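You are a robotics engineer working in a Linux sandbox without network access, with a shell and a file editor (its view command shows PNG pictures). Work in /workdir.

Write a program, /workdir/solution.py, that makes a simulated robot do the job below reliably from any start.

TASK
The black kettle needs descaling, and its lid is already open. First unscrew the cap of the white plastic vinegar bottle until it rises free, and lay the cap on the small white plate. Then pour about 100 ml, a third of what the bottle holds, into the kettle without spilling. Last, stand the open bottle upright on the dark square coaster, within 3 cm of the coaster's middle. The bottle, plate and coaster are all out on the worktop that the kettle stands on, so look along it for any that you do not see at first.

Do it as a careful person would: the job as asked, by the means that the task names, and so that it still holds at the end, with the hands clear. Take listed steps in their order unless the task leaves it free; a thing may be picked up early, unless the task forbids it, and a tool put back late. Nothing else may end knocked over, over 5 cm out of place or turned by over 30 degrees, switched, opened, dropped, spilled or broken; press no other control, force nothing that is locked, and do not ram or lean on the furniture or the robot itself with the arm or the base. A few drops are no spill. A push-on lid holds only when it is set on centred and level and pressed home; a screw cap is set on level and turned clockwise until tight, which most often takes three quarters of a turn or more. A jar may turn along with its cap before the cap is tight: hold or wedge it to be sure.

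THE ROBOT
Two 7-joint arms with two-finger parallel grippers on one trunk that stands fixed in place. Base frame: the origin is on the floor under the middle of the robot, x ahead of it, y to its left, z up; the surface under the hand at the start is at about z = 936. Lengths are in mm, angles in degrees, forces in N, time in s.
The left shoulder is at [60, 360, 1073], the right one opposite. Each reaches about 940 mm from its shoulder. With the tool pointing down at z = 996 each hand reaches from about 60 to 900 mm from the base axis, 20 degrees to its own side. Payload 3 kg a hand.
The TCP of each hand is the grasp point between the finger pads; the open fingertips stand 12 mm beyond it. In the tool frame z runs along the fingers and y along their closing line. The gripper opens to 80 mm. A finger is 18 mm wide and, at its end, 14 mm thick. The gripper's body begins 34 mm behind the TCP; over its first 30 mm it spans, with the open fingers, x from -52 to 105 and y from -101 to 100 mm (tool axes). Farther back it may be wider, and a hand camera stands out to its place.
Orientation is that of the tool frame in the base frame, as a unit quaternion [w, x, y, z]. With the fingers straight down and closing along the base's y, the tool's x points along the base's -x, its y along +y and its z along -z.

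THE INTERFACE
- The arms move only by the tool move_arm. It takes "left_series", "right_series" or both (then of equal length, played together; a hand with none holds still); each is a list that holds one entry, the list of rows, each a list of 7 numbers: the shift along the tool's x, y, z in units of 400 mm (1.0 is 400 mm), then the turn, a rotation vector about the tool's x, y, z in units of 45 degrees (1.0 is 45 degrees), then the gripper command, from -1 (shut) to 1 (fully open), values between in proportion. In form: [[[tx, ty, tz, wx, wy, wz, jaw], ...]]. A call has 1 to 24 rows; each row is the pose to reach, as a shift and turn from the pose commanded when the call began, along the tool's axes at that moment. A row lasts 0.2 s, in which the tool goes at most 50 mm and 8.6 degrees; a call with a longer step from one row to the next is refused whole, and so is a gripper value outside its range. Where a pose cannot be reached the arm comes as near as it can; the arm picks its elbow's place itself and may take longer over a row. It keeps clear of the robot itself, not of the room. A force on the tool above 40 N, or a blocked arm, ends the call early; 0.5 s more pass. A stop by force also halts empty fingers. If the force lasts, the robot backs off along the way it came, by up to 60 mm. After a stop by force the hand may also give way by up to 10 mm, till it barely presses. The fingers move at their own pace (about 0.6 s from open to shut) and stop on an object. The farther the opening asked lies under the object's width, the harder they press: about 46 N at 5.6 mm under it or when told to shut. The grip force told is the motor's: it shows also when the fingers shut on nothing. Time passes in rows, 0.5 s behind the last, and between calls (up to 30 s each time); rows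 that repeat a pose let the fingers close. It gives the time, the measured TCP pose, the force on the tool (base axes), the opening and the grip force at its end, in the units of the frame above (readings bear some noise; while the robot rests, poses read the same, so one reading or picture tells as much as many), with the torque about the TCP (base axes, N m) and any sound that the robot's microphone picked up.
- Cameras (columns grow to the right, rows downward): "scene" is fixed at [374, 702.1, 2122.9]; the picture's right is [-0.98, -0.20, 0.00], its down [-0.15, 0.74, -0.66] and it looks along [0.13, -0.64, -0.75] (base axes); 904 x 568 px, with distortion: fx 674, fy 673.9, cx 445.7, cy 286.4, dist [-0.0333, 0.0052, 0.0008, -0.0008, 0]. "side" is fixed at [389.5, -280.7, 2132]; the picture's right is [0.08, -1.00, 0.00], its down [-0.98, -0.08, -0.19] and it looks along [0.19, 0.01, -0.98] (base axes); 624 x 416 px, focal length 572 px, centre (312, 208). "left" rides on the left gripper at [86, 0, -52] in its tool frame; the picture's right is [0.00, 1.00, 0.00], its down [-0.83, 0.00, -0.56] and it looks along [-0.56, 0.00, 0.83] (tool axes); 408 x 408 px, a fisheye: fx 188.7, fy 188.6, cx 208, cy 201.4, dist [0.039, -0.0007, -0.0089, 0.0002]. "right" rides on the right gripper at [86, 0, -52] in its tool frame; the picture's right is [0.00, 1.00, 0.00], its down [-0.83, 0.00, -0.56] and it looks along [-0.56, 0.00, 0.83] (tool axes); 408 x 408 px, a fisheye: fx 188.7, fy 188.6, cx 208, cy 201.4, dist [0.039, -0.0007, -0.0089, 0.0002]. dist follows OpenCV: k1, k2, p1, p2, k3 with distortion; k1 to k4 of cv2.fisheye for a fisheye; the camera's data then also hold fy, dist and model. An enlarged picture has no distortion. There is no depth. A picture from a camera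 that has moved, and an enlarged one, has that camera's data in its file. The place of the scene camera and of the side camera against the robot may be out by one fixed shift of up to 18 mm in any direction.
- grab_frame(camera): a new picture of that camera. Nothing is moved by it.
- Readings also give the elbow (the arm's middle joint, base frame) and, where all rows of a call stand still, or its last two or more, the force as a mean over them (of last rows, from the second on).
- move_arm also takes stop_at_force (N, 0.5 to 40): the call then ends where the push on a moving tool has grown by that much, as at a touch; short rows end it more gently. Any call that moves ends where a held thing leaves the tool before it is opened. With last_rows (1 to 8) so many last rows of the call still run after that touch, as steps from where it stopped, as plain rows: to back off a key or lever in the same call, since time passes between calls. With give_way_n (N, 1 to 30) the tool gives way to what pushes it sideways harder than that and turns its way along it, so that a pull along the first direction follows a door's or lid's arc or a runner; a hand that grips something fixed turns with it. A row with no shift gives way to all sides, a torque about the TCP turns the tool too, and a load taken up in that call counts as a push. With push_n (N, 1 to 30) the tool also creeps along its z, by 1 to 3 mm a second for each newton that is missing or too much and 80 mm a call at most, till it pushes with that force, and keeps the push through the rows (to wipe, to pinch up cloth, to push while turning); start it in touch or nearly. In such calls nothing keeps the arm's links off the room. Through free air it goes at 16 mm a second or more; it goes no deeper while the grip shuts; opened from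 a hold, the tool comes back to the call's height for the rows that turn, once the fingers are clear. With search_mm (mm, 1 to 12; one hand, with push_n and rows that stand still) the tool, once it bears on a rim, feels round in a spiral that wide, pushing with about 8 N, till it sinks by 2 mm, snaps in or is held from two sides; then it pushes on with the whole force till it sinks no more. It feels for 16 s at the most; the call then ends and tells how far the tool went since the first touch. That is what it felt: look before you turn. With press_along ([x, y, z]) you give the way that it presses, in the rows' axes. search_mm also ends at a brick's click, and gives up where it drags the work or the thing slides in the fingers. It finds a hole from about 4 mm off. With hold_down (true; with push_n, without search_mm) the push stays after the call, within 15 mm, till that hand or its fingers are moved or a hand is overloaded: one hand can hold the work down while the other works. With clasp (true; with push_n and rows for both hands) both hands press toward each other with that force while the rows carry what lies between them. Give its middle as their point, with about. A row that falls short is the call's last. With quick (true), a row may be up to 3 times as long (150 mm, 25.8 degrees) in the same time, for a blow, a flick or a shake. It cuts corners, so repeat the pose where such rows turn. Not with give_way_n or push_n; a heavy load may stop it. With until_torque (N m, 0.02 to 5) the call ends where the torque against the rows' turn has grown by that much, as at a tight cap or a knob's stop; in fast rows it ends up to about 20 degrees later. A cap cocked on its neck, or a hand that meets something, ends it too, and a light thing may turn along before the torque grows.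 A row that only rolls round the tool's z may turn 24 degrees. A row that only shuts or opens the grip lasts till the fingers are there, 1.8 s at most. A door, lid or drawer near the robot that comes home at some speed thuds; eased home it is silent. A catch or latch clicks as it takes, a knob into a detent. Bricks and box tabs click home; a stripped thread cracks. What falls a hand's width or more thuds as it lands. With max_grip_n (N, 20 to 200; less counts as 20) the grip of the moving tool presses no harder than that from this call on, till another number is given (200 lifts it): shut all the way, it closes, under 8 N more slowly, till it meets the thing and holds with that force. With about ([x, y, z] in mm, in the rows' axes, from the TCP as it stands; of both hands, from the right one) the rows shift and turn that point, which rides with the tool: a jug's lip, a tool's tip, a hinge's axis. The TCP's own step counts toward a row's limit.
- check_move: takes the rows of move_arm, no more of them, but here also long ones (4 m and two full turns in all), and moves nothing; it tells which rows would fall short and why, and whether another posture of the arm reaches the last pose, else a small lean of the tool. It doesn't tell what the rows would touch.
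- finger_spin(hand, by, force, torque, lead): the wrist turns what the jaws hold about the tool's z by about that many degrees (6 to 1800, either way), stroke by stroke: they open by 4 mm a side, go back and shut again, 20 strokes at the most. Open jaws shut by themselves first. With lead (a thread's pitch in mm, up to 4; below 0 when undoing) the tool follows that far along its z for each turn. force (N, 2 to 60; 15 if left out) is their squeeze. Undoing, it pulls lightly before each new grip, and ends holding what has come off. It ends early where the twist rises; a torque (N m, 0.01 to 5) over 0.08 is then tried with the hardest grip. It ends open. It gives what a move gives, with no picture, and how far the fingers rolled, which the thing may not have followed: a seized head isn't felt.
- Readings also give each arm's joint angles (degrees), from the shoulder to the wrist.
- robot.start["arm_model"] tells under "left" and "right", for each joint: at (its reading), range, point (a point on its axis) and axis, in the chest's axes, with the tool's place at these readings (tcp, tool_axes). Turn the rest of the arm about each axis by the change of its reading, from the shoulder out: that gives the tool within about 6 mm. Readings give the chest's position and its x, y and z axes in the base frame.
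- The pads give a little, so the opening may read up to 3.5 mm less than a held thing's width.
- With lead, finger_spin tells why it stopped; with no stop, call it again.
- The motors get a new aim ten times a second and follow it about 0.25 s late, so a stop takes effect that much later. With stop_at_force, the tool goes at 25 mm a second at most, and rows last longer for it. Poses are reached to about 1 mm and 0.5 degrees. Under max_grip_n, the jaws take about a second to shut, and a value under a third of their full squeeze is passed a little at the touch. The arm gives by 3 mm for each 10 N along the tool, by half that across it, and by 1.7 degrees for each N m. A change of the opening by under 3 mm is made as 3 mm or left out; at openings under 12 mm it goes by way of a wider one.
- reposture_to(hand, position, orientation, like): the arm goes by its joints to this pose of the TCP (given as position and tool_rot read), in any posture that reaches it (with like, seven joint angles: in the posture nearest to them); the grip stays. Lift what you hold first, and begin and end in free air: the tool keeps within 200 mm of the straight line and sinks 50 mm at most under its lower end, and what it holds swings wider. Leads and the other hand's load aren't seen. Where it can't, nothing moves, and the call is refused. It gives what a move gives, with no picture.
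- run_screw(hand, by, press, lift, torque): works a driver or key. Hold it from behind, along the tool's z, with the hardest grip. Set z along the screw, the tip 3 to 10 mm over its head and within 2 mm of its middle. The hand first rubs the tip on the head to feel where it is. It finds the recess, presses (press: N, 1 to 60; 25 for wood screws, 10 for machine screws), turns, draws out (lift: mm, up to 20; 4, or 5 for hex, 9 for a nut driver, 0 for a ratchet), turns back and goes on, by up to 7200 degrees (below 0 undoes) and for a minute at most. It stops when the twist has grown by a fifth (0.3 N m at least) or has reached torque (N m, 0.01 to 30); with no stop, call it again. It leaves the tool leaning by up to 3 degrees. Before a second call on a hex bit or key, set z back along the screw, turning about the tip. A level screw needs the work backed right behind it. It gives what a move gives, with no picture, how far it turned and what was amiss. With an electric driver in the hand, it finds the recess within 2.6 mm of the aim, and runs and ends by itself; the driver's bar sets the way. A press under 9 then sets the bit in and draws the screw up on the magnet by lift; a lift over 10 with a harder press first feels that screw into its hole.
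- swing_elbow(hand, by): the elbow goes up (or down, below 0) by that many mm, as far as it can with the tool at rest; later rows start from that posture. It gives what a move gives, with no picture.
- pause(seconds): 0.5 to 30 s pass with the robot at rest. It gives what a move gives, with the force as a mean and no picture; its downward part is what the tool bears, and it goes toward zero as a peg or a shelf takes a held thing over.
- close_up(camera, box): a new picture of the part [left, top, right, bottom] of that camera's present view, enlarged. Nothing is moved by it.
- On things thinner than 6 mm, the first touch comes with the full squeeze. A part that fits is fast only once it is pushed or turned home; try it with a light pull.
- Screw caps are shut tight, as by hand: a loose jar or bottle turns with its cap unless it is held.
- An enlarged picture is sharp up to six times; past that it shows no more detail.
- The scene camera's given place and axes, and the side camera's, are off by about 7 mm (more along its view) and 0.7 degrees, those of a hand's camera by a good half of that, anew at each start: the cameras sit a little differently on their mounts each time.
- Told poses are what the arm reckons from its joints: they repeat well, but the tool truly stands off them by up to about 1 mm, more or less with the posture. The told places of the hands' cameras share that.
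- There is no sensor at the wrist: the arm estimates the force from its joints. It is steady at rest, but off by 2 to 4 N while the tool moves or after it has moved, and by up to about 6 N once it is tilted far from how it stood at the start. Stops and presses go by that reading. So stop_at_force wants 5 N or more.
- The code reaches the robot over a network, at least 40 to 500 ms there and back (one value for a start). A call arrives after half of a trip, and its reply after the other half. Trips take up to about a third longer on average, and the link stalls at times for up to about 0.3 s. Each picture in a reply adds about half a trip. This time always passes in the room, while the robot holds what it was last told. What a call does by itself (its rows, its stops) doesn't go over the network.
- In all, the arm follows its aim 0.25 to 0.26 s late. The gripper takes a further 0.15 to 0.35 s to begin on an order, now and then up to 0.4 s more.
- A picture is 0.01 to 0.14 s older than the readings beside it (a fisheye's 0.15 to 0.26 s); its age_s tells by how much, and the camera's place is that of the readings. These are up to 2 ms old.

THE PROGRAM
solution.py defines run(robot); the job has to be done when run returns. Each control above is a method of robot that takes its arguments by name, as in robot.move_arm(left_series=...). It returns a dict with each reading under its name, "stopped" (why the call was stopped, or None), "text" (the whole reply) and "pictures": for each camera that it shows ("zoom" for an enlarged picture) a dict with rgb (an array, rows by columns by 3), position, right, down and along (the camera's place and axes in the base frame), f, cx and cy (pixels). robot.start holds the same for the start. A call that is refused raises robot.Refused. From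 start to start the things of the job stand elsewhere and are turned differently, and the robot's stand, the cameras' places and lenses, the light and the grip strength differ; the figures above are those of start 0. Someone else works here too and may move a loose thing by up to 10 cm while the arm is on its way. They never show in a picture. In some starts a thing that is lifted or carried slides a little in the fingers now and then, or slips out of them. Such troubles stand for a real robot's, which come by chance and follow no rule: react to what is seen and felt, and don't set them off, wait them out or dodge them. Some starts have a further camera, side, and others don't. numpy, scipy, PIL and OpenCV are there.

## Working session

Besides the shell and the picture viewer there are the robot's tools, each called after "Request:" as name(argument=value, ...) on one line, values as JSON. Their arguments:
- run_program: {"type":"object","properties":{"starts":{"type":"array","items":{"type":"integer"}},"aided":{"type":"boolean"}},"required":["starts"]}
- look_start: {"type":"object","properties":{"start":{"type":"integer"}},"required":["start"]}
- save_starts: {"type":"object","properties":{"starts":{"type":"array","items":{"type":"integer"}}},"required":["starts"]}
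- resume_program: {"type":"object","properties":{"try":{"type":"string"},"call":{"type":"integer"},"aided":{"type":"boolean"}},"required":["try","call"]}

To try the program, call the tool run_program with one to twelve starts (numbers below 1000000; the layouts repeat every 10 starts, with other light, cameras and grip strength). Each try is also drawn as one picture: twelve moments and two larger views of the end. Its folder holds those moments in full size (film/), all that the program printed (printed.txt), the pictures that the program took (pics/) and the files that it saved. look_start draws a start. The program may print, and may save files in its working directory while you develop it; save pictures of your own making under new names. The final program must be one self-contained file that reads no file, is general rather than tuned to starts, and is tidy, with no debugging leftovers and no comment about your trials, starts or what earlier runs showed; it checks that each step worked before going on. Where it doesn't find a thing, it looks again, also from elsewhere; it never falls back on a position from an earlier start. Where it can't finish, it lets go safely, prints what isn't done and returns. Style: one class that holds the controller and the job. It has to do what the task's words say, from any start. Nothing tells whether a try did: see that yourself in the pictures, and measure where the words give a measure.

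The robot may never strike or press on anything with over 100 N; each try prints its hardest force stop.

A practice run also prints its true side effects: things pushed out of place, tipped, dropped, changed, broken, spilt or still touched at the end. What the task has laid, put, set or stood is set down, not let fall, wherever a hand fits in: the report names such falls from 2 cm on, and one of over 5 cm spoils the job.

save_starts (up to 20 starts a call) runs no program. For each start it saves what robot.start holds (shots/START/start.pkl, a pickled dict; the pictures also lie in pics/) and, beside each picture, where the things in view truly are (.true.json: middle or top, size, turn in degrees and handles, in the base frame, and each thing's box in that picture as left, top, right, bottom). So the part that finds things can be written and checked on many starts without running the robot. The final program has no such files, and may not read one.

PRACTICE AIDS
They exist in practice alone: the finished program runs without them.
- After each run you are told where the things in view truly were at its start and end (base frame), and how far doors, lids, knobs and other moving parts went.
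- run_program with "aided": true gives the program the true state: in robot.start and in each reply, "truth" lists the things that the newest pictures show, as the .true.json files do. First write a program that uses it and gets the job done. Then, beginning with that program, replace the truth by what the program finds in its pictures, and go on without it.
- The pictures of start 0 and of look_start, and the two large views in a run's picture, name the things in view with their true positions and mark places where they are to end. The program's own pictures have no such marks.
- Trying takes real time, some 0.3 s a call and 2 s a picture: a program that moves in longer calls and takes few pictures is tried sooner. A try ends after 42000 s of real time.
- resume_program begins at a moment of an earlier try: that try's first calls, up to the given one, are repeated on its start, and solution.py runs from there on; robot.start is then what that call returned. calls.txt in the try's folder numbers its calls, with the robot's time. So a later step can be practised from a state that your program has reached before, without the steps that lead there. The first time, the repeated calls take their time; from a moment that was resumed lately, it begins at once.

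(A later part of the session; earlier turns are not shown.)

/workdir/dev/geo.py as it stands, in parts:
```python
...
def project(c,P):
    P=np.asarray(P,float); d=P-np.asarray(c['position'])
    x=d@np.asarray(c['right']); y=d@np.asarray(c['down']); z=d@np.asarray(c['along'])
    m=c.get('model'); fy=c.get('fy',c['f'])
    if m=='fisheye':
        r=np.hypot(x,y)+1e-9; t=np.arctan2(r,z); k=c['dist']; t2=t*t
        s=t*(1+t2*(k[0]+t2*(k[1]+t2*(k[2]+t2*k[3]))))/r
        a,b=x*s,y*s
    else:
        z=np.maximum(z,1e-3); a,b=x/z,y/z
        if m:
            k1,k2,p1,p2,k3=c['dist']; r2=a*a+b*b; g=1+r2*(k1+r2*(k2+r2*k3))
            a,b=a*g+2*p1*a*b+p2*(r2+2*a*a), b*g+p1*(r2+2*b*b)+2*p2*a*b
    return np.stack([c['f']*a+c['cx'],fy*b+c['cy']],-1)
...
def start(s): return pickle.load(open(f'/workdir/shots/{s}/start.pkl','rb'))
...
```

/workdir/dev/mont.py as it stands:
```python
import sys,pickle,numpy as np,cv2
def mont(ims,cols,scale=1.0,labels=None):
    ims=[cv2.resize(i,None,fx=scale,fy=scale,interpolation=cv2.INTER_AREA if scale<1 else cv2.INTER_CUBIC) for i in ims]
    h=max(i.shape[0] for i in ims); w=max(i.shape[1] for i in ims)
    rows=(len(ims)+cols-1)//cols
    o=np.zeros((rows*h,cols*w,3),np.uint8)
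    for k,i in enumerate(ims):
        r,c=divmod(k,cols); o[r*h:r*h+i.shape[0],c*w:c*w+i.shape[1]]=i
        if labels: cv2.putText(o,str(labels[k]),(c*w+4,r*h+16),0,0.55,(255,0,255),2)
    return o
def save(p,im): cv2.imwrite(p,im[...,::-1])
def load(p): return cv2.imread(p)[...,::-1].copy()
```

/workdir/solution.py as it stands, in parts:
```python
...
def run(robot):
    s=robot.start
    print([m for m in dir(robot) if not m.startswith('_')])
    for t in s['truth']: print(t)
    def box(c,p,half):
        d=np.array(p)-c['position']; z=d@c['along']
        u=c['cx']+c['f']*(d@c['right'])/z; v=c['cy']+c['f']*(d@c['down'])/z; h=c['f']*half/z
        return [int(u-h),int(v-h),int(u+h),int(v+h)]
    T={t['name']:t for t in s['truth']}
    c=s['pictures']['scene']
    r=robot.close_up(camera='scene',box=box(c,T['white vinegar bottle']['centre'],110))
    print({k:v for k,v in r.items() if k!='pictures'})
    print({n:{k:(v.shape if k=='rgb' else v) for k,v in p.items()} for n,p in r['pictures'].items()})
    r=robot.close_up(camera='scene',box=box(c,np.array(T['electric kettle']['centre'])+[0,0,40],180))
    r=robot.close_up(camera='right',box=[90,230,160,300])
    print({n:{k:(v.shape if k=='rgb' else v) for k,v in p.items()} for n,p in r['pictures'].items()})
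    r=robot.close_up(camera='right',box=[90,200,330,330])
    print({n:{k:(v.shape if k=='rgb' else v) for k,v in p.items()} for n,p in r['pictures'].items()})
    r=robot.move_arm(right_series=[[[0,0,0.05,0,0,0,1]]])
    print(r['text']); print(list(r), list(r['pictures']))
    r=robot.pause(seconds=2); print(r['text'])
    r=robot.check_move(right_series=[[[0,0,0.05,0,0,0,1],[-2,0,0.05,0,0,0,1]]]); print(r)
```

View /workdir/view/a.png

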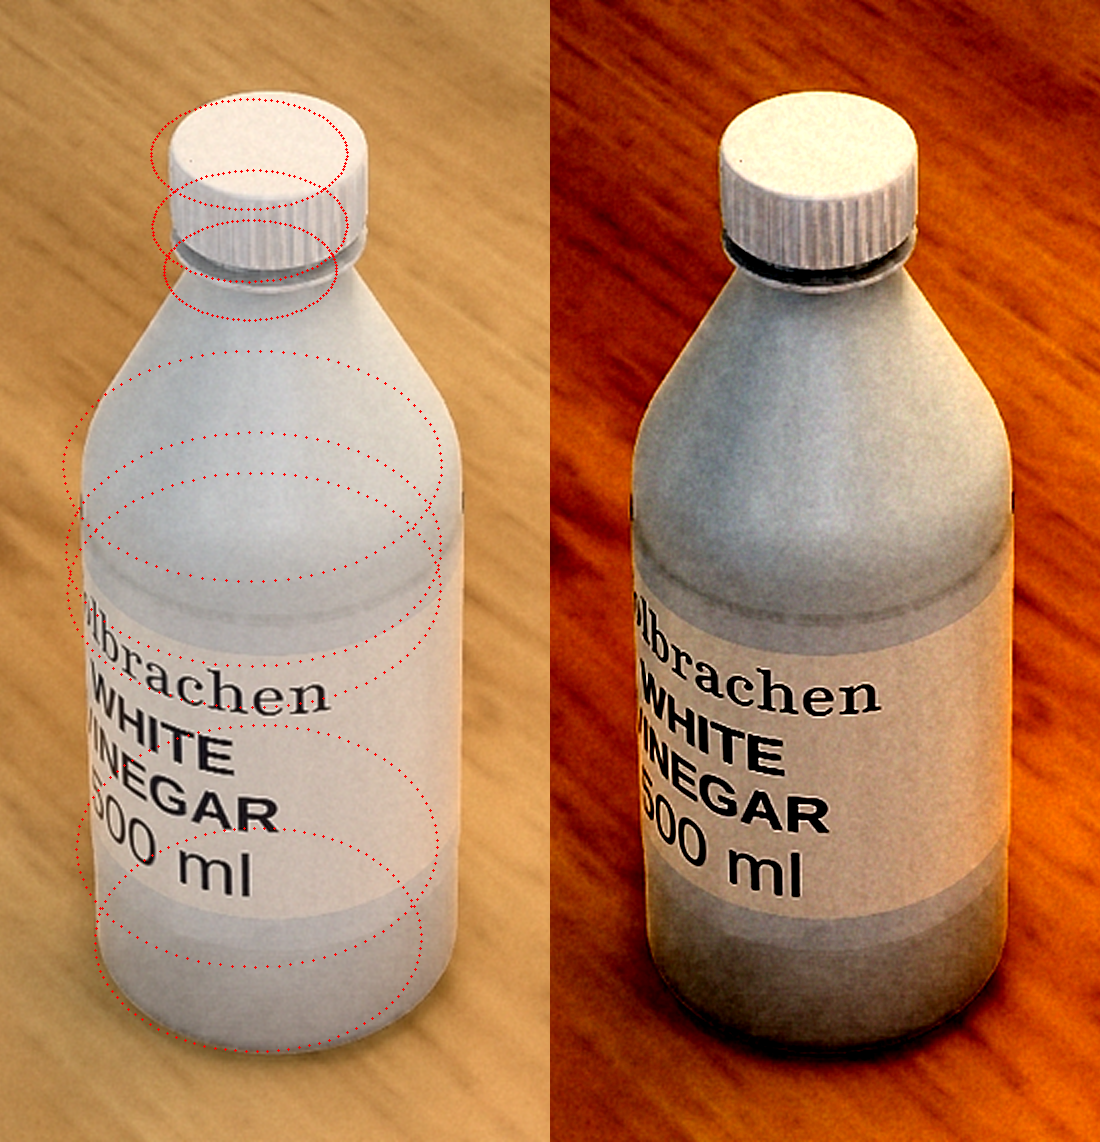

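```bash
cd /workdir; cat > dev/kin.py <<'E'
import numpy as np
from scipy.spatial.transform import Rotation as Rot
from geo import start
M=start(0)['arm_model']; CH=np.array([0,0,1073.])
def rod(a,t):
    K=np.array([[0,-a[2],a[1]],[a[2],0,-a[0]],[-a[1],a[0],0]]); return np.eye(3)+np.sin(t)*K+(1-np.cos(t))*K@K
class Arm:
    def __init__(s,h):
        m=M[h]; s.h=h; s.at=np.array(m['at']); s.rng=np.array(m['range']); s.p=np.array(m['point'])+CH
        s.a=np.array(m['axis']); s.a/=np.linalg.norm(s.a,axis=1)[:,None]; s.tcp=np.array(m['tcp'])+CH; s.R=Rot.from_matrix(np.array(m['tool_axes']).T).as_matrix()
    def fk(s,q):
        R=np.eye(3); t=np.zeros(3); P=[];A=[]
        for i in range(7):
            P.append(R@s.p[i]+t); A.append(R@s.a[i])
            r=rod(s.a[i],np.radians(q[i]-s.at[i])); t=t+R@(s.p[i]-r@s.p[i]); R=R@r
        return R@s.tcp+t,R@s.R,np.array(P),np.array(A)
    def ik(s,p,R,q0,it=60,pull=None):
        q=np.array(q0,float)
        for k in range(it):
            x,r,P,A=s.fk(q)
            e=np.r_[(p-x)/300,Rot.from_matrix(R@r.T).as_rotvec()]
            J=np.vstack([np.cross(A,x-P).T/300,A.T])
            Ji=J.T@np.linalg.inv(J@J.T+1e-4*np.eye(6))
            d=Ji@e
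            if pull is not None and k<it-10: d+=(np.eye(7)-Ji@J)@np.radians(pull-q)*0.3
            n=np.abs(d).max(); 
            if n>0.3: d*=0.3/n
            q=np.clip(q+np.degrees(d),s.rng[:,0],s.rng[:,1])
            if np.abs(e).max()<1e-4 and (pull is None or n<1e-3): break
        return q,np.abs(e).max()
    def margin(s,q): return np.minimum(q-s.rng[:,0],s.rng[:,1]-q).min()
    def spheres(s,q):
        x,R,P,A=s.fk(q); W=P[5]; E=P[3]; z=R[:,2]; S=[]
        fa=A[4]*np.sign(A[4]@(W-E)); F=W-384*fa
        S+=[(P[2],60),(E,75),(F,60)]+[(F+(W-F)*t,55) for t in (.25,.5,.75)]+[(W,58)]
        S+=[(W-80*A[5],52),(W-80*A[5]-100*fa,40)]
        S+=[(x-z*d,47) for d in (125,165,207,245)]
        S+=[(x-z*65+R[:,1]*d,33) for d in (-70,-35,0,35,70)]+[(x+R@[86,0,-52],22)]
        return np.array([a for a,b in S]),np.array([b for a,b in S])
def side(az,tilt=0):
    a=np.radians(az); z=np.array([np.cos(a),np.sin(a),0]); x=np.array([0,0,1.])
    return np.c_[x,np.cross(z,x),z]@rod([0,0,1],np.radians(tilt))
def down(yaw=0): return rod([0,0,1],np.radians(yaw))@np.diag([-1.,1,-1])
def family(arm,p,R,n=150,seed=0):
    rs=np.random.RandomState(seed); out=[]
    for i in range(n):
        q,e=arm.ik(np.array(p,float),R,rs.uniform(arm.rng[:,0],arm.rng[:,1]))
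        if e<1e-3: out.append(q)
    return out
E
cat > /tmp/t.py <<'E'
import sys; sys.path.insert(0,'/workdir/dev')
from kin import *
np.set_printoptions(precision=0,suppress=True,linewidth=150)
A=Arm('right')
print(A.fk([0.6,-25.7,-5.4,88.4,-2.6,117.4,-5.3])[0])
for p in ([470,-290,1026],[600,-180,1026],[810,-110,1026],[826,100,1032],[520,-10,1032]):
  for az in (0,30,60,90):
    F=family(A,p,side(az),50); G=[]
    for q in F:
        S,r=A.spheres(q); cl=(S[:,2]-r-936).min()
        if abs(q[0])<100 and abs(q[2])<100: G.append((min(A.margin(q),cl),A.margin(q),cl,q,A.fk(q)[2][3]))
    G.sort(key=lambda g:-g[0])
    print(p,az,len(F),*( [np.round(x) for x in G[0][1:]] if G else []))
E
time python3 /tmp/t.py
```

```text
[ 386. -409. 1435.]
[470, -290, 1026] 0 5 2.0 43.0 [ -27.  -37.   53.  172. -158.   50.   15.] [ -42. -233. 1356.]
[470, -290, 1026] 30 4 3.0 43.0 [ 33. -29. -40. 171. 140.  54.   5.] [   7. -458. 1380.]
[470, -290, 1026] 60 11 13.0 43.0 [ 40. -19. -58. 161.  94.  69.  27.] [  58. -454. 1386.]
[470, -290, 1026] 90 10 33.0 43.0 [ 41.  12. -62. 141.  77. 110.  29.] [ 185. -349. 1374.]
[600, -180, 1026] 0 10 14.0 43.0 [  71.    2.  -46.  146. -150.   60.  -15.] [ 138. -316. 1387.]
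[600, -180, 1026] 30 5 3.0 43.0 [-41.   1.  55. 146. 161.  58.  10.] [ 143. -342. 1388.]
[600, -180, 1026] 60 17 38.0 43.0 [-75.  51.  86. 136. 101.  30.  14.] [ 202. -581. 1267.]
[600, -180, 1026] 90 9 51.0 43.0 [-40.  24.  40. 123.  78.  80.  40.] [ 238. -440. 1335.]
[810, -110, 1026] 0 10 21.0 43.0 [  53.   40.  -38.   95. -143.   35.   -6.] [ 251. -188. 1274.]
[810, -110, 1026] 30 6 8.0 43.0 [-22.  43.  46.  96. 156.  34. -10.] [ 321. -400. 1265.]
[810, -110, 1026] 60 8 46.0 43.0 [  9.  37.   1.  93. 118.  60.  42.] [ 314. -320. 1275.]
[810, -110, 1026] 90 7 46.0 14.0 [ 4. 53. -1. 67. 93. 87. 59.] [ 362. -339. 1195.]
[826, 100, 1032] 0 15 42.0 49.0 [  48.   57.  -24.   61. -109.   35.  -44.] [ 288. -153. 1183.]
[826, 100, 1032] 30 0
[826, 100, 1032] 60 8 44.0 49.0 [ 22.  54.  10.  63. 120.  38.  44.] [ 338. -235. 1192.]
[826, 100, 1032] 90 0
[520, -10, 1032] 0 20 38.0 49.0 [ -51.  -40.   96.  136. -112.   38.  -12.] [  -9. -146. 1310.]
[520, -10, 1032] 30 0
[520, -10, 1032] 60 9 22.0 49.0 [-50.  13.  79. 142. 142.  54.  10.] [ 179. -375. 1377.]
[520, -10, 1032] 90 14 42.0 49.0 [-52.  42.  79. 132.  85.  44.  32.] [ 261. -487. 1297.]
real	0m8.043s
user	0m8.181s
sys	0m0.052s
```

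```bash
cd /workdir; cat > /tmp/t.py <<'E'
import sys; sys.path.insert(0,'/workdir/dev')
from kin import *
np.set_printoptions(precision=0,suppress=True,linewidth=150)
A=Arm('right')
for K in ([795,-540],[895,-440],[795,-440]):
  for az,sg in ((30,1),(20,1),(10,1),(0,1),(-15,1),(-25,1),(-60,-1),(-75,-1)):
    R=side(az,sg*88); p=np.array([K[0],K[1],1195])-R[:,0]*130
    F=family(A,p,R,120); G=[]
    for q in F:
        S,r=A.spheres(q); cl=(S[:,2]-r-936).min()
        cu=(np.hypot(np.maximum(K[0]-8-134-S[:,0],0),np.maximum(1370-S[:,2],0))-r).min()
        if abs(q[0])<100 and abs(q[2])<120 and cl>20: G.append((min(A.margin(q),cl,cu),A.margin(q),cu,q,A.fk(q)[2][3]))
    G.sort(key=lambda g:-g[0])
    for f in (1,-1):
        g=[x for x in G if x[3][4]*f>0]
        print(K,az,f,*( [np.round(x) for x in g[0][1:]] if g else []))
E
time python3 /tmp/t.py
```

```text
[795, -540] 30 1 21.0 77.0 [ -84.   76.  101.  125.   23.  -12. -187.] [ 170. -653. 1166.]
[795, -540] 30 -1 22.0 77.0 [-82.  77.  87. 112. -86.  -8. -85.] [ 183. -655. 1140.]
[795, -540] 20 1 11.0 77.0 [  68.   53.  -95.  121.  151.   71. -198.] [ 229. -159. 1268.]
[795, -540] 20 -1 5.0 77.0 [ -78.   94.   99.  107. -134.   13.  -50.] [ 204. -653. 1063.]
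[795, -540] 10 1 4.0 77.0 [  69.   66.  -95.  117.  160.   58. -189.] [ 240. -125. 1211.]
[795, -540] 10 -1 1.0 77.0 [ -75.   98.  103.  108. -151.   26.  -38.] [ 221. -643. 1045.]
[795, -540] 0 1 0.0 77.0 [  66.   79.  -97.  110.  164.   45. -178.] [ 259. -111. 1146.]
[795, -540] 0 -1 2.0 77.0 [ -73.   91.  102.  107. -162.   36.  -22.] [ 232. -638. 1082.]
[795, -540] -15 1 0.0 77.0 [  57.   99. -105.   96.  153.   26. -145.] [ 298. -138. 1044.]
[795, -540] -15 -1 11.0 13.0 [ -43.   23.   45.   98. -153.   32.   47.] [ 231. -439. 1340.]
[795, -540] -25 1 10.0 77.0 [ 51.  66. -82. 101.   6. -23. -33.] [ 308. -184. 1192.]
[795, -540] -25 -1 32.0 30.0 [  47.   44.  -69.   84. -132.   10.   81.] [ 280. -238. 1281.]
[795, -540] -60 1 13.0 77.0 [ 51.  67. -81.  98. 126. -20.  36.] [ 311. -183. 1184.]
[795, -540] -60 -1 50.0 52.0 [  32.    5.  -46.  118. -114.   52. -136.] [ 165. -364. 1382.]
[795, -540] -75 1 0.0 77.0 [  63.   92. -100.  122.   26.   19. -209.] [ 275. -114. 1076.]
[795, -540] -75 -1 58.0 40.0 [ -36.    8.   34.  116. -103.   78. -145.] [ 177. -388. 1377.]
[895, -440] 30 1 23.0 72.0 [-55.  70.  96.  80. 128. -10.  69.] [ 295. -555. 1187.]
[895, -440] 30 -1 20.0 77.0 [ -57.   79.   85.   86. -113.   -5.  -58.] [ 297. -578. 1128.]
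[895, -440] 20 1 5.0 77.0 [ -51.   68.   86.  100.    7.  -28. -165.] [ 309. -538. 1187.]
[895, -440] 20 -1 6.0 77.0 [ -55.   93.  100.   86. -142.   14.  -45.] [ 309. -571. 1072.]
[895, -440] 10 1 2.0 72.0 [ -0.  27.   5.  82. 162.  19. 103.] [ 275. -354. 1319.]
[895, -440] 10 -1 6.0 77.0 [ -52.   91.  101.   85. -158.   25.  -29.] [ 319. -558. 1081.]
[895, -440] 0 1 0.0 77.0 [  52.   99. -108.   80.  161.   29. -147.] [ 315. -157. 1049.]
[895, -440] 0 -1 3.0 37.0 [ -34.   42.   50.   77. -161.   22.   39.] [ 302. -446. 1274.]
[895, -440] -15 1 17.0 77.0 [ 43.  69. -76.  76.   5. -16. -32.] [ 336. -213. 1167.]
[895, -440] -15 -1 24.0 24.0 [ -21.   43.   38.   71. -140.   34.   26.] [ 324. -408. 1260.]
[895, -440] -25 1 21.0 77.0 [ 41.  78. -85.  67.  15.   0. -30.] [ 348. -216. 1130.]
[895, -440] -25 -1 33.0 28.0 [ 39.  66. -76.  63. -43.   3.  14.] [ 342. -238. 1183.]
[895, -440] -60 1 0.0 77.0 [  58.   89.  -98.  105.   27.   14. -209.] [ 297. -137. 1092.]
[895, -440] -60 -1 65.0 65.0 [  43.   27.  -53.  100.  -91.   48. -144.] [ 243. -281. 1332.]
[895, -440] -75 1 6.0 77.0 [  59.   93. -103.   98.   18.   39. -199.] [ 291. -129. 1074.]
[895, -440] -75 -1 56.0 55.0 [ -25.   29.   40.   93. -108.   95. -153.] [ 272. -400. 1319.]
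[795, -440] 30 1 13.0 77.0 [  78.   55.  -98.  126.  151.   77. -196.] [ 193. -128. 1261.]
[795, -440] 30 -1 9.0 77.0 [ -74.   90.   97.  110. -132.    9.  -48.] [ 225. -642. 1082.]
[795, -440] 20 1 9.0 77.0 [-100.  -53.   85.  121.  154.   59. -200.] [ 182. -130. 1271.]
[795, -440] 20 -1 2.0 77.0 [ -71.   97.  102.  112. -149.   24.  -38.] [ 240. -631. 1051.]
[795, -440] 10 1 0.0 77.0 [  77.   78.  -98.  116.  164.   50. -179.] [ 207.  -79. 1152.]
[795, -440] 10 -1 4.0 77.0 [ -68.   94.  102.  111. -160.   35.  -25.] [ 253. -623. 1069.]
[795, -440] 0 1 2.0 77.0 [  73.   88. -100.  107.  162.   35. -166.] [ 229.  -82. 1097.]
[795, -440] 0 -1 0.0 37.0 [ -57.   27.   68.  105. -164.   30.   49.] [ 216. -461. 1342.]
[795, -440] -15 1 5.0 77.0 [ 61.  63. -82. 106.   3. -28. -33.] [ 269. -147. 1206.]
[795, -440] -15 -1 23.0 35.0 [  58.   37.  -68.   91. -141.   14.   85.] [ 239. -217. 1306.]
[795, -440] -25 1 19.0 77.0 [ 61.  71. -86. 100.  11. -14. -32.] [ 276. -135. 1168.]
[795, -440] -25 -1 28.0 19.0 [ 59.  65. -92.  84. -96.  -5.  69.] [ 277. -158. 1209.]
[795, -440] -60 1 0.0 77.0 [ 59.  73. -91.  90. 164. -28.   1.] [ 288. -145. 1165.]
[795, -440] -60 -1 53.0 53.0 [  80.   33.  -93.  121.  -89.   37. -137.] [ 170. -210. 1341.]
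[795, -440] -75 1 7.0 77.0 [  75.   92. -102.  122.   15.   30. -200.] [ 221.  -76. 1078.]
[795, -440] -75 -1 52.0 56.0 [-100.  -47.   88.  118.  -58.   46. -154.] [ 180. -148. 1291.]
real	0m22.990s
user	0m23.133s
sys	0m0.028s
```

```bash
cd /workdir; cat > /tmp/t.py <<'E'
import sys; sys.path.insert(0,'/workdir/dev')
from kin import *
np.set_printoptions(precision=0,suppress=True,linewidth=150)
A=Arm('right')
pull=np.array([10,10,0,110,-100,70,-70.])
def show(tag,p,R,Kx=787):
    q,e=A.ik(np.array(p,float),R,pull,100,pull)
    S,r=A.spheres(q); cl=(S[:,2]-r-936).min()
    cu=(np.hypot(np.maximum(Kx-134-S[:,0],0),np.maximum(1370-S[:,2],0))-r).min()
    print(tag,p,'ok' if e<1e-3 else 'FAIL',q,'m%.0f cl%.0f cu%.0f'%(A.margin(q),cl,cu),A.fk(q)[2][3],A.fk(q)[2][5])
show('ready',[480,-220,1200],side(-50))
for p in ([400,-290,1006],[470,-290,1006],[600,-180,1006],[810,-110,1006],[880,-110,1006],[826,100,1040],[900,150,1040],[520,-10,1040],[540,-130,1040]):
    b=np.degrees(np.arctan2(p[1]+360,p[0]-60))
    for d in (35,50,70): show('az%.0f'%(b-d),p,side(b-d))
for K in ([795,-540],[895,-440],[795,-440]):
    for t in (0,88):
        R=side(-100,-t); p=np.array([K[0]-10,K[1],1195])-side(-100,-88)[:,0]*100
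        show(f'pour {t}',p.round(),R,K[0]-8)
E
time python3 /tmp/t.py
```

```text
ready [480, -220, 1200] ok [ 27. -20.  19. 143. -83.  90. -56.] m31 cl217 cu201 [  20. -351. 1397.] [ 291. -108. 1249.]
az-23 [400, -290, 1006] FAIL [  28.  -28.   15.  174. -111.   73.  -23.] m0 cl52 cu350 [ -17. -377. 1390.] [ 214. -220. 1114.]
az-38 [400, -290, 1006] ok [ 29. -17.  19. 171. -92.  83. -25.] m3 cl23 cu382 [  33. -344. 1398.] [ 215. -190. 1086.]
az-58 [400, -290, 1006] ok [ 29.  -5.  20. 158. -74.  96. -25.] m16 cl23 cu357 [  93. -310. 1394.] [ 259. -134. 1086.]
az-25 [470, -290, 1006] ok [  22.  -14.   10.  168. -120.   75.  -21.] m6 cl23 cu339 [  59. -345. 1399.] [ 270. -230. 1088.]
az-40 [470, -290, 1006] ok [  24.   -7.   14.  161. -100.   83.  -25.] m13 cl23 cu334 [  92. -324. 1396.] [ 288. -184. 1086.]
az-60 [470, -290, 1006] ok [ 26.   4.  15. 148. -81.  96. -28.] m26 cl23 cu296 [ 141. -298. 1383.] [ 332. -130. 1084.]
az-17 [600, -180, 1006] ok [  21.    8.   11.  142. -128.   71.  -25.] m32 cl23 cu274 [ 169. -302. 1375.] [ 391. -156. 1086.]
az-32 [600, -180, 1006] ok [  24.   13.   13.  136. -110.   81.  -31.] m38 cl23 cu264 [ 188. -283. 1363.] [ 400. -110. 1082.]
az-52 [600, -180, 1006] ok [ 29.  21.  12. 123. -91.  94. -36.] m51 cl23 cu230 [ 218. -253. 1338.] [ 431.  -50. 1077.]
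az-17 [810, -110, 1006] ok [  19.   37.    8.   96. -129.   60.  -38.] m35 cl23 cu165 [ 299. -265. 1275.] [ 596. -103. 1075.]
az-32 [810, -110, 1006] ok [  24.   42.    7.   88. -113.   71.  -47.] m51 cl23 cu161 [ 305. -239. 1251.] [ 600.  -56. 1066.]
az-52 [810, -110, 1006] ok [ 29.  54.   6.  69. -97.  88. -57.] m45 cl23 cu165 [ 321. -203. 1191.] [ 623.    6. 1054.]
az-18 [880, -110, 1006] ok [  19.   49.    6.   76. -126.   54.  -45.] m38 cl23 cu154 [ 334. -257. 1218.] [ 664. -105. 1068.]
az-33 [880, -110, 1006] ok [  24.   55.    5.   66. -110.   66.  -56.] m44 cl23 cu160 [ 339. -231. 1184.] [ 667.  -58. 1056.]
az-53 [880, -110, 1006] FAIL [ 29.  87.   8.  14. -99.  84. -80.] m8 cl-0 cu216 [ 335. -195. 1011.] [ 678.   -4. 1023.]
az-4 [826, 100, 1040] ok [  31.   55.    9.   62. -123.   50.  -54.] m41 cl57 cu159 [ 315. -192. 1188.] [ 614.   43. 1091.]
az-19 [826, 100, 1040] ok [  36.   64.    8.   48. -109.   64.  -66.] m35 cl57 cu172 [ 311. -162. 1140.] [ 604.   91. 1076.]
az-39 [826, 100, 1040] FAIL [  41.   84.   14.   14. -106.   84.  -82.] m8 cl14 cu195 [ 290. -133. 1025.] [ 582.  128. 1052.]
az-4 [900, 150, 1040] FAIL [  28.   86.   29.   14. -129.   43.  -79.] m8 cl13 cu194 [ 323. -173. 1024.] [ 666.   17. 1046.]
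az-19 [900, 150, 1040] FAIL [  32.   89.   44.   12. -142.   63.  -85.] m6 cl8 cu211 [ 300. -145. 1019.] [ 636.   58. 1028.]
az-39 [900, 150, 1040] FAIL [  39.   98.  112.   10. -164.   88.  -95.] m0 cl-69 cu258 [ 260. -102. 1060.] [ 571.  130. 1001.]
az2 [520, -10, 1040] ok [  30.    4.   20.  141. -127.   68.  -28.] m33 cl57 cu284 [ 133. -286. 1383.] [ 315.  -60. 1117.]
az-13 [520, -10, 1040] ok [  33.   10.   22.  135. -110.   80.  -35.] m39 cl57 cu283 [ 151. -264. 1372.] [ 307.  -14. 1112.]
az-33 [520, -10, 1040] ok [ 39.  19.  21. 122. -93.  96. -40.] m52 cl57 cu279 [ 178. -226. 1346.] [ 315.   54. 1107.]
az-9 [540, -130, 1040] ok [  25.   -2.   15.  149. -125.   68.  -26.] m25 cl57 cu272 [ 111. -313. 1392.] [ 329. -135. 1119.]
az-24 [540, -130, 1040] ok [  28.    3.   18.  143. -108.   79.  -33.] m31 cl57 cu270 [ 134. -293. 1384.] [ 332.  -88. 1114.]
az-44 [540, -130, 1040] ok [ 32.  13.  17. 130. -90.  95. -37.] m44 cl57 cu264 [ 172. -261. 1364.] [ 355.  -23. 1110.]
pour 0 [ 687. -523. 1192.] ok [  9.  25.  -4.  91. -82. 103. -63.] m74 cl209 cu15 [ 265. -335. 1326.] [ 645. -306. 1232.]
pour 88 [ 687. -523. 1192.] ok [   8.   25.   -3.   91.  -82.  103. -151.] m58 cl153 cu15 [ 266. -337. 1326.] [ 646. -306. 1232.]
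pour 0 [ 787. -423. 1192.] ok [ 13.  53.  -1.  47. -85. 112. -79.] m41 cl184 cu31 [ 355. -292. 1195.] [ 738. -204. 1209.]
pour 88 [ 787. -423. 1192.] ok [  13.   53.    0.   47.  -86.  113. -167.] m41 cl153 cu31 [ 355. -292. 1195.] [ 738. -204. 1209.]
pour 0 [ 687. -423. 1192.] ok [ 16.  28.  -1.  86. -79. 112. -64.] m67 cl209 cu15 [ 273. -302. 1313.] [ 645. -205. 1231.]
pour 88 [ 687. -423. 1192.] ok [  14.   28.    1.   86.  -80.  113. -152.] m57 cl153 cu15 [ 274. -305. 1313.] [ 645. -205. 1231.]
real	0m0.488s
user	0m0.633s
sys	0m0.032s
```

```bash
cd /workdir; cat > dev/base.py <<'E'
import numpy as np, cv2
from scipy.spatial.transform import Rotation as Rot
np.set_printoptions(precision=2,suppress=True,linewidth=160)
UP=np.array([0,0,1.])
def turn(axis,deg): return Rot.from_rotvec(np.radians(deg)*np.asarray(axis,float)).as_matrix()
def level(az,tilt=0):
    a=np.radians(az); z=np.array([np.cos(a),np.sin(a),0])
    return np.c_[UP,np.cross(z,UP),z]@turn(UP,-tilt)
def downward(yaw=0): return turn(UP,yaw)@np.diag([-1.,1,-1])
class Job:
    def __init__(s,robot):
        s.robot=robot; s.now=robot.start; s.jaw={'left':1.,'right':1.}
        s.T={t['name']:t for t in robot.start.get('truth',[])}
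    def call(s,name,**k):
        r=getattr(s.robot,name)(**k)
        if 'right_position' in r: s.now=r
        for t in r.get('truth',[]): s.T[t['name']]=t
        if r.get('stopped'): print('  STOP',name,r['stopped'])
        for key in r:
            if 'short' in key: print('  ',key,r[key])
        return r
    def pose(s,h):
        w,x,y,z=s.now[h+'_tool_rot']; return np.array(s.now[h+'_position']),Rot.from_quat([x,y,z,w]).as_matrix()
    def show(s,tag,h='right'):
        n=s.now; print(tag,'t',n['clock'],n[h+'_position'],'F',n[h+'_ft_force'],n.get(h+'_mean force'),'T',n[h+'_wrist_torque'],'w',n[h+'_gripper_width'],n[h+'_gripper_force'],'q',n[h+'_joint angles'])
    def follow(s,h,poses,**k):
        for i in range(0,len(poses),24):
            p0,R0=s.pose(h)
            rows=[[*(R0.T@(p-p0)/400),*(np.degrees(Rot.from_matrix(R0.T@R).as_rotvec())/45),s.jaw[h]] for p,R in poses[i:i+24]]
            r=s.call('move_arm',**{h+'_series':[[[float(v) for v in row] for row in rows]]},**k)
            if r['stopped']: return r
        return r
    def move(s,h,p=None,R=None,step=35,dstep=7,**k):
        p0,R0=s.pose(h); p=p0 if p is None else np.array(p,float); R=R0 if R is None else R
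        rv=Rot.from_matrix(R0.T@R).as_rotvec()
        n=int(np.ceil(max(np.linalg.norm(p-p0)/step,np.degrees(np.linalg.norm(rv))/dstep,1)))
        w=np.minimum(1,np.minimum(np.arange(1,n+3),np.arange(n+2,0,-1))/2.0) if n>1 else np.ones(1)
        u=np.cumsum(w)/w.sum()
        return s.follow(h,[(p0+(p-p0)*t,R0@Rot.from_rotvec(rv*t).as_matrix()) for t in u],**k)
    def grip(s,h,jaw,**k):
        s.jaw[h]=jaw
        return s.call('move_arm',**{h+'_series':[[[0,0,0,0,0,0,jaw]]*2]},**k)
    def repost(s,h,p,R,like):
        x,y,z,w=Rot.from_matrix(R).as_quat()
        return s.call('reposture_to',hand=h,position=[float(v) for v in p],orientation=[w,x,y,z],like=[float(v) for v in like])
    def weigh(s,tag,sec=1.5):
        s.call('pause',seconds=sec); s.show(tag)
    def zoom(s,cam,P,half):
        c=s.robot.start['pictures'][cam]
        d=np.array(P)-c['position']; z=d@c['along']
        u=c['cx']+c['f']*(d@c['right'])/z; v=c['cy']+c['f']*(d@c['down'])/z; h=c['f']*half/z
        H,W=c['rgb'].shape[:2]
        return s.call('close_up',camera=cam,box=[int(max(0,u-h)),int(max(0,v-h)),int(min(W,u+h)),int(min(H,v+h))])
E
cat > dev/e1.py <<'E'
def run(robot):
    j=Job(robot); T=j.T
    B=np.array(T['white vinegar bottle']['centre']); B[2]=936
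    j.move('left',[380,250,1330],downward(0)); j.show('left park','left')
    r=j.repost('right',[480,-220,1200],level(-50),[27,-20,19,143,-83,90,-56]); j.show('ready')
    j.call('grab_frame',camera='right')
    az=np.degrees(np.arctan2(B[1]+360,B[0]-60))-45
    R=level(az); d=R[:,2]; H=70
    G=B+UP*H-d*4
    j.move('right',G-d*80+UP*130,R); j.show('above')
    j.move('right',G-d*80,R); j.show('pre')
    j.call('grab_frame',camera='right'); j.call('grab_frame',camera='scene')
    j.move('right',G-d*30,R,step=15)
    j.call('grab_frame',camera='right')
    j.move('right',G,R,step=10); j.show('at')
    j.weigh('empty')
    j.grip('right',-1); j.show('grip')
    j.call('grab_frame',camera='right'); j.zoom('scene',B+UP*100,160); print(j.T['white vinegar bottle'])
    j.move('right',G+UP*20,R,step=10); j.weigh('lifted')
    S=np.array([540,-170,936.]); R=level(-25); d=R[:,2]; G=S+UP*H-d*4
    j.move('right',G+UP*20,R,step=25); j.weigh('moved')
    j.move('right',G,R,step=5); j.weigh('down')
    j.call('grab_frame',camera='scene'); print(j.T['white vinegar bottle'],j.T['lid'])
    C=np.array(j.T['lid']['centre'])
    RL=downward(-60)
    j.move('left',C+UP*80,RL); j.show('over','left')
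    j.call('grab_frame',camera='left')
    j.move('left',C+UP*5,RL,step=15); j.show('at cap','left')
    j.call('grab_frame',camera='left'); j.zoom('scene',C,120)
    for i in range(3):
        r=j.call('finger_spin',hand='left',by=-720,force=40,torque=2.0,lead=-3)
        print({k:v for k,v in r.items() if not k.startswith(('right_','truth','pictures','chest','text'))}); j.show('hold')
        j.zoom('scene',C,120); print(j.T['white vinegar bottle'],j.T['lid'])
        if r['left_gripper_force']>3: break
E
cat dev/base.py dev/e1.py > solution.py
cat > dev/pm.py <<'E'
import sys,glob; sys.path.insert(0,'/workdir/dev')
from geo import *
run=sorted(glob.glob(f'/workdir/runs/{int(sys.argv[1]):03d}_*'))[0]
h=int(sys.argv[2]); cols=int(sys.argv[3]); sel=sys.argv[4:]
fs=[f for f in sorted(glob.glob(run+'/pics/*.png')) if not f.split('/')[-1].startswith('000')]
if sel: fs=[f for f in fs if any((f.split('/')[-1].startswith('%03d'%int(s)) if s.isdigit() else s in f.split('/')[-1]) for s in sel)]
ims=[load(f) for f in fs]; ims=[cv2.resize(i,None,fx=h/max(i.shape[:2]),fy=h/max(i.shape[:2]),interpolation=cv2.INTER_AREA if h<max(i.shape[:2]) else cv2.INTER_CUBIC) for i in ims]
save('/workdir/view/a.png',mont(ims,cols,1,[f.split('/')[-1][:-4] for f in fs]))
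E
```

```text
(no output)
```

Request:
run_program(starts=[6], aided=true)

```text
start 6: the program ran to its end; ended at 61 s after 28 calls; force stops 0; side effects: white vinegar is still touched; white vinegar/cap is still touched; picture: runs/003_start6/film.png
truly, at the start (base frame, mm): white vinegar bottle middle [591.0, -279.0, 1030.0], turned -79.0 degrees; used plate middle [489.0, 74.0, 944.0], turned 71.0 degrees; electric kettle middle [787.0, -571.0, 1050.0], turned -105.0 degrees; slate coaster middle [540.0, -130.0, 939.0], turned 83.0 degrees; lid middle [591.0, -279.0, 1119.0], turned -79.0 degrees
truly, at the end (base frame, mm): white vinegar bottle middle [541.0, -168.0, 1036.0], turned -69.0 degrees; used plate middle [489.0, 74.0, 944.0], turned 71.0 degrees; electric kettle middle [787.0, -571.0, 1050.0], turned -105.0 degrees; slate coaster middle [540.0, -130.0, 939.0], turned 83.0 degrees; lid middle [540.0, -169.0, 1133.0], turned -128.0 degrees; dryer water tank middle [454.0, -138.0, 774.0], turned -90.0 degrees; tumble dryer programme dial middle [273.0, -329.0, 778.0], turned to -0.0 degrees (shut 0.0, open 300.0); washing machine start button middle [282.0, 48.0, 762.0], slid to -0.0 (shut 0.0, open 2.0); kettle switch middle [687.0, -569.0, 974.0], turned to 0.0 degrees (shut 0.0, open 14.0)
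truly, parts that move: kettle switch turns from 0 (shut) to 14 (open) degrees: 0 at the start, 0 to 0 on the way, 0 at the end; tumble dryer programme dial turns from 0 (shut) to 300 (open) degrees: -0 at the start, -0 to -0 on the way, -0 at the end; washing machine start button slides from 0 (shut) to 2 (open) mm: -0 at the start, -0 to -0 on the way, -0 at the end; kettle lid turns from 0 (shut) to 82 (open) degrees: 82 at the start, 82 to 82 on the way, 82 at the end
5, 6.6, 10.8, 143.9, -114.0, 78.3, -27.5]
empty t 15.9 [587.9, -276.5, 1006.2] F [0.5, -0.9, 1.2] [0.5, -0.89, 1.15] T [0.1, -0.04, 0.18] w 80.0 0.0 q [16.5, 6.6, 10.8, 144.0, -114.0, 78.2, -27.5]
grip t 17.8 [588.2, -277.0, 1006.2] F [0.7, -1.2, 1.4] [0.66, -0.62, 1.27] T [-0.01, -0.06, 0.07] w 67.3 50.4 q [16.5, 6.6, 10.7, 143.9, -114.0, 78.3, -27.5]
{'name': 'white vinegar bottle', 'centre': [591.0, -278.0, 1030.0], 'size': [72.0, 72.0, 188.0], 'yaw': -79.0, 'tilt': 0, 'foot_top_z': [936.0, 1124.0]}
lifted t 21.8 [588.0, -276.5, 1025.9] F [1.1, -0.7, -3.0] [1.06, -0.69, -3.07] T [-0.07, 0.02, 0.04] w 67.3 50.7 q [16.4, 3.6, 10.7, 144.3, -113.3, 76.7, -29.8]
moved t 26.0 [536.4, -168.0, 1026.4] F [0.7, -1.3, -2.0] [0.71, -1.38, -1.94] T [-0.01, -0.04, 0.17] w 67.3 50.5 q [23.6, 1.5, 18.0, 146.8, -110.0, 78.3, -29.8]
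down t 30.2 [537.2, -167.8, 1012.0] F [-3.3, -4.2, 15.7] [-3.94, -4.43, 15.93] T [-0.24, 0.26, 0.47] w 67.3 50.3 q [23.8, 4.2, 18.1, 146.7, -111.6, 80.4, -27.7]
{'name': 'white vinegar bottle', 'centre': [540.0, -169.0, 1036.0], 'size': [72.0, 72.0, 188.0], 'yaw': -68.0, 'tilt': 0, 'foot_top_z': [942.0, 1130.0]} {'name': 'lid', 'centre': [540.0, -169.0, 1125.0], 'size': [36.0, 36.0, 16.0], 'yaw': -68.0, 'tilt': 0, 'foot_top_z': [1117.0, 1133.0]}
over t 34.4 [540.1, -168.9, 1205.9] F [-0.5, 0.9, 1.9] None T [-0.16, -0.04, -0.06] w 80.0 0.1 q [48.5, 38.3, -1.4, 42.5, 0.7, 99.3, -12.3]
at cap t 36.8 [540.0, -169.1, 1129.8] F [3.6, -1.8, 1.7] None T [0.19, 0.21, -0.05] w 80.0 0.0 q [50.3, 31.6, -3.9, 65.0, 2.4, 83.5, -13.6]
  STOP finger_spin it has come off its thread and is still held
{'stopped': 'it has come off its thread and is still held', 'clock': 61.0, 'left_position': [540.1, -168.9, 1137.6], 'left_tool_rot': [0.003, -0.498, 0.867, -0.007], 'left_ft_force': [-0.3, 2.0, 2.7], 'left_wrist_torque': [-0.07, -0.02, -0.06], 'left_gripper_width': 34.7, 'left_gripper_force': 39.3, 'left_joint angles': [56.5, 31.3, -13.0, 65.4, 6.6, 83.2, 104.5], 'left_elbow': [204.2, 175.9, 1301.1], 'fingers rolled': -300.0, 'strokes': 3}
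hold t 61.0 [537.5, -167.5, 1011.8] F [0.4, -1.4, 1.8] None T [0.06, 0.06, 0.03] w 67.1 49.2 q [23.8, 4.3, 18.1, 146.7, -111.7, 80.4, -27.6]
{'name': 'white vinegar bottle', 'centre': [541.0, -168.0, 1036.0], 'size': [72.0, 72.0, 188.0], 'yaw': -69.0, 'tilt': 0, 'foot_top_z': [942.0, 1130.0]} {'name': 'lid', 'centre': [540.0, -169.0, 1133.0], 'size': [36.0, 36.0, 16.0], 'yaw': -128.0, 'tilt': 0, 'foot_top_z': [1125.0, 1141.0]}
```

```bash
cd /workdir; head -8 runs/003_start6/printed.txt | cut -c1-220; cat runs/003_start6/calls.txt | tr '\n' ';'; python3 dev/pm.py 3 460 4
```

```text
left park t 2.8 [379.9, 250.4, 1329.5] F [0.6, 0.2, 1.4] None T [0.13, 0.05, 0.05] w 80.0 0.0 q [37.2, -35.4, -11.1, 113.0, -6.5, 101.8, 26.8]
ready t 5.5 [480.1, -219.8, 1199.2] F [0.9, 0.0, 0.6] None T [-0.12, -0.08, 0.13] w 80.0 0.0 q [25.9, -19.7, 19.3, 143.1, -82.6, 89.6, -56.0]
above t 7.5 [523.5, -229.9, 1136.3] F [0.1, -0.7, 1.5] None T [0.02, 0.06, 0.05] w 80.0 0.0 q [22.6, -16.4, 14.5, 148.8, -98.8, 75.0, -45.2]
pre t 9.4 [524.3, -228.1, 1006.6] F [0.2, -0.6, 1.6] None T [0.02, -0.07, 0.02] w 80.0 0.1 q [22.4, 3.0, 16.7, 149.1, -103.5, 83.9, -27.1]
at t 13.7 [588.0, -276.5, 1006.1] F [0.5, -0.9, 1.2] None T [0.09, -0.03, 0.16] w 80.0 0.1 q [16.5, 6.6, 10.8, 143.9, -114.0, 78.3, -27.5]
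empty t 15.9 [587.9, -276.5, 1006.2] F [0.5, -0.9, 1.2] [0.5, -0.89, 1.15] T [0.1, -0.04, 0.18] w 80.0 0.0 q [16.5, 6.6, 10.8, 144.0, -114.0, 78.2, -27.5]
grip t 17.8 [588.2, -277.0, 1006.2] F [0.7, -1.2, 1.4] [0.66, -0.62, 1.27] T [-0.01, -0.06, 0.07] w 67.3 50.4 q [16.5, 6.6, 10.7, 143.9, -114.0, 78.3, -27.5]
{'name': 'white vinegar bottle', 'centre': [591.0, -278.0, 1030.0], 'size': [72.0, 72.0, 188.0], 'yaw': -79.0, 'tilt': 0, 'foot_top_z': [936.0, 1124.0]}
1 2.8 s move_arm;2 5.5 s reposture_to;3 5.7 s grab_frame;4 7.5 s move_arm;5 9.4 s move_arm;6 9.5 s grab_frame;7 9.8 s grab_frame;8 11.7 s move_arm;9 11.8 s grab_frame;10 13.7 s move_arm;11 15.9 s pause;12 17.8 s move_arm;13 18.0 s grab_frame;14 18.2 s close_up;15 19.7 s move_arm;16 21.8 s pause;17 23.9 s move_arm;18 26.0 s pause;19 28.1 s move_arm;20 30.2 s pause;21 30.3 s grab_frame;22 34.4 s move_arm;23 34.5 s grab_frame;24 36.8 s move_arm;25 37.0 s grab_frame;26 37.2 s close_up;27 61.0 s finger_spin;28 61.1 s close_up;
```

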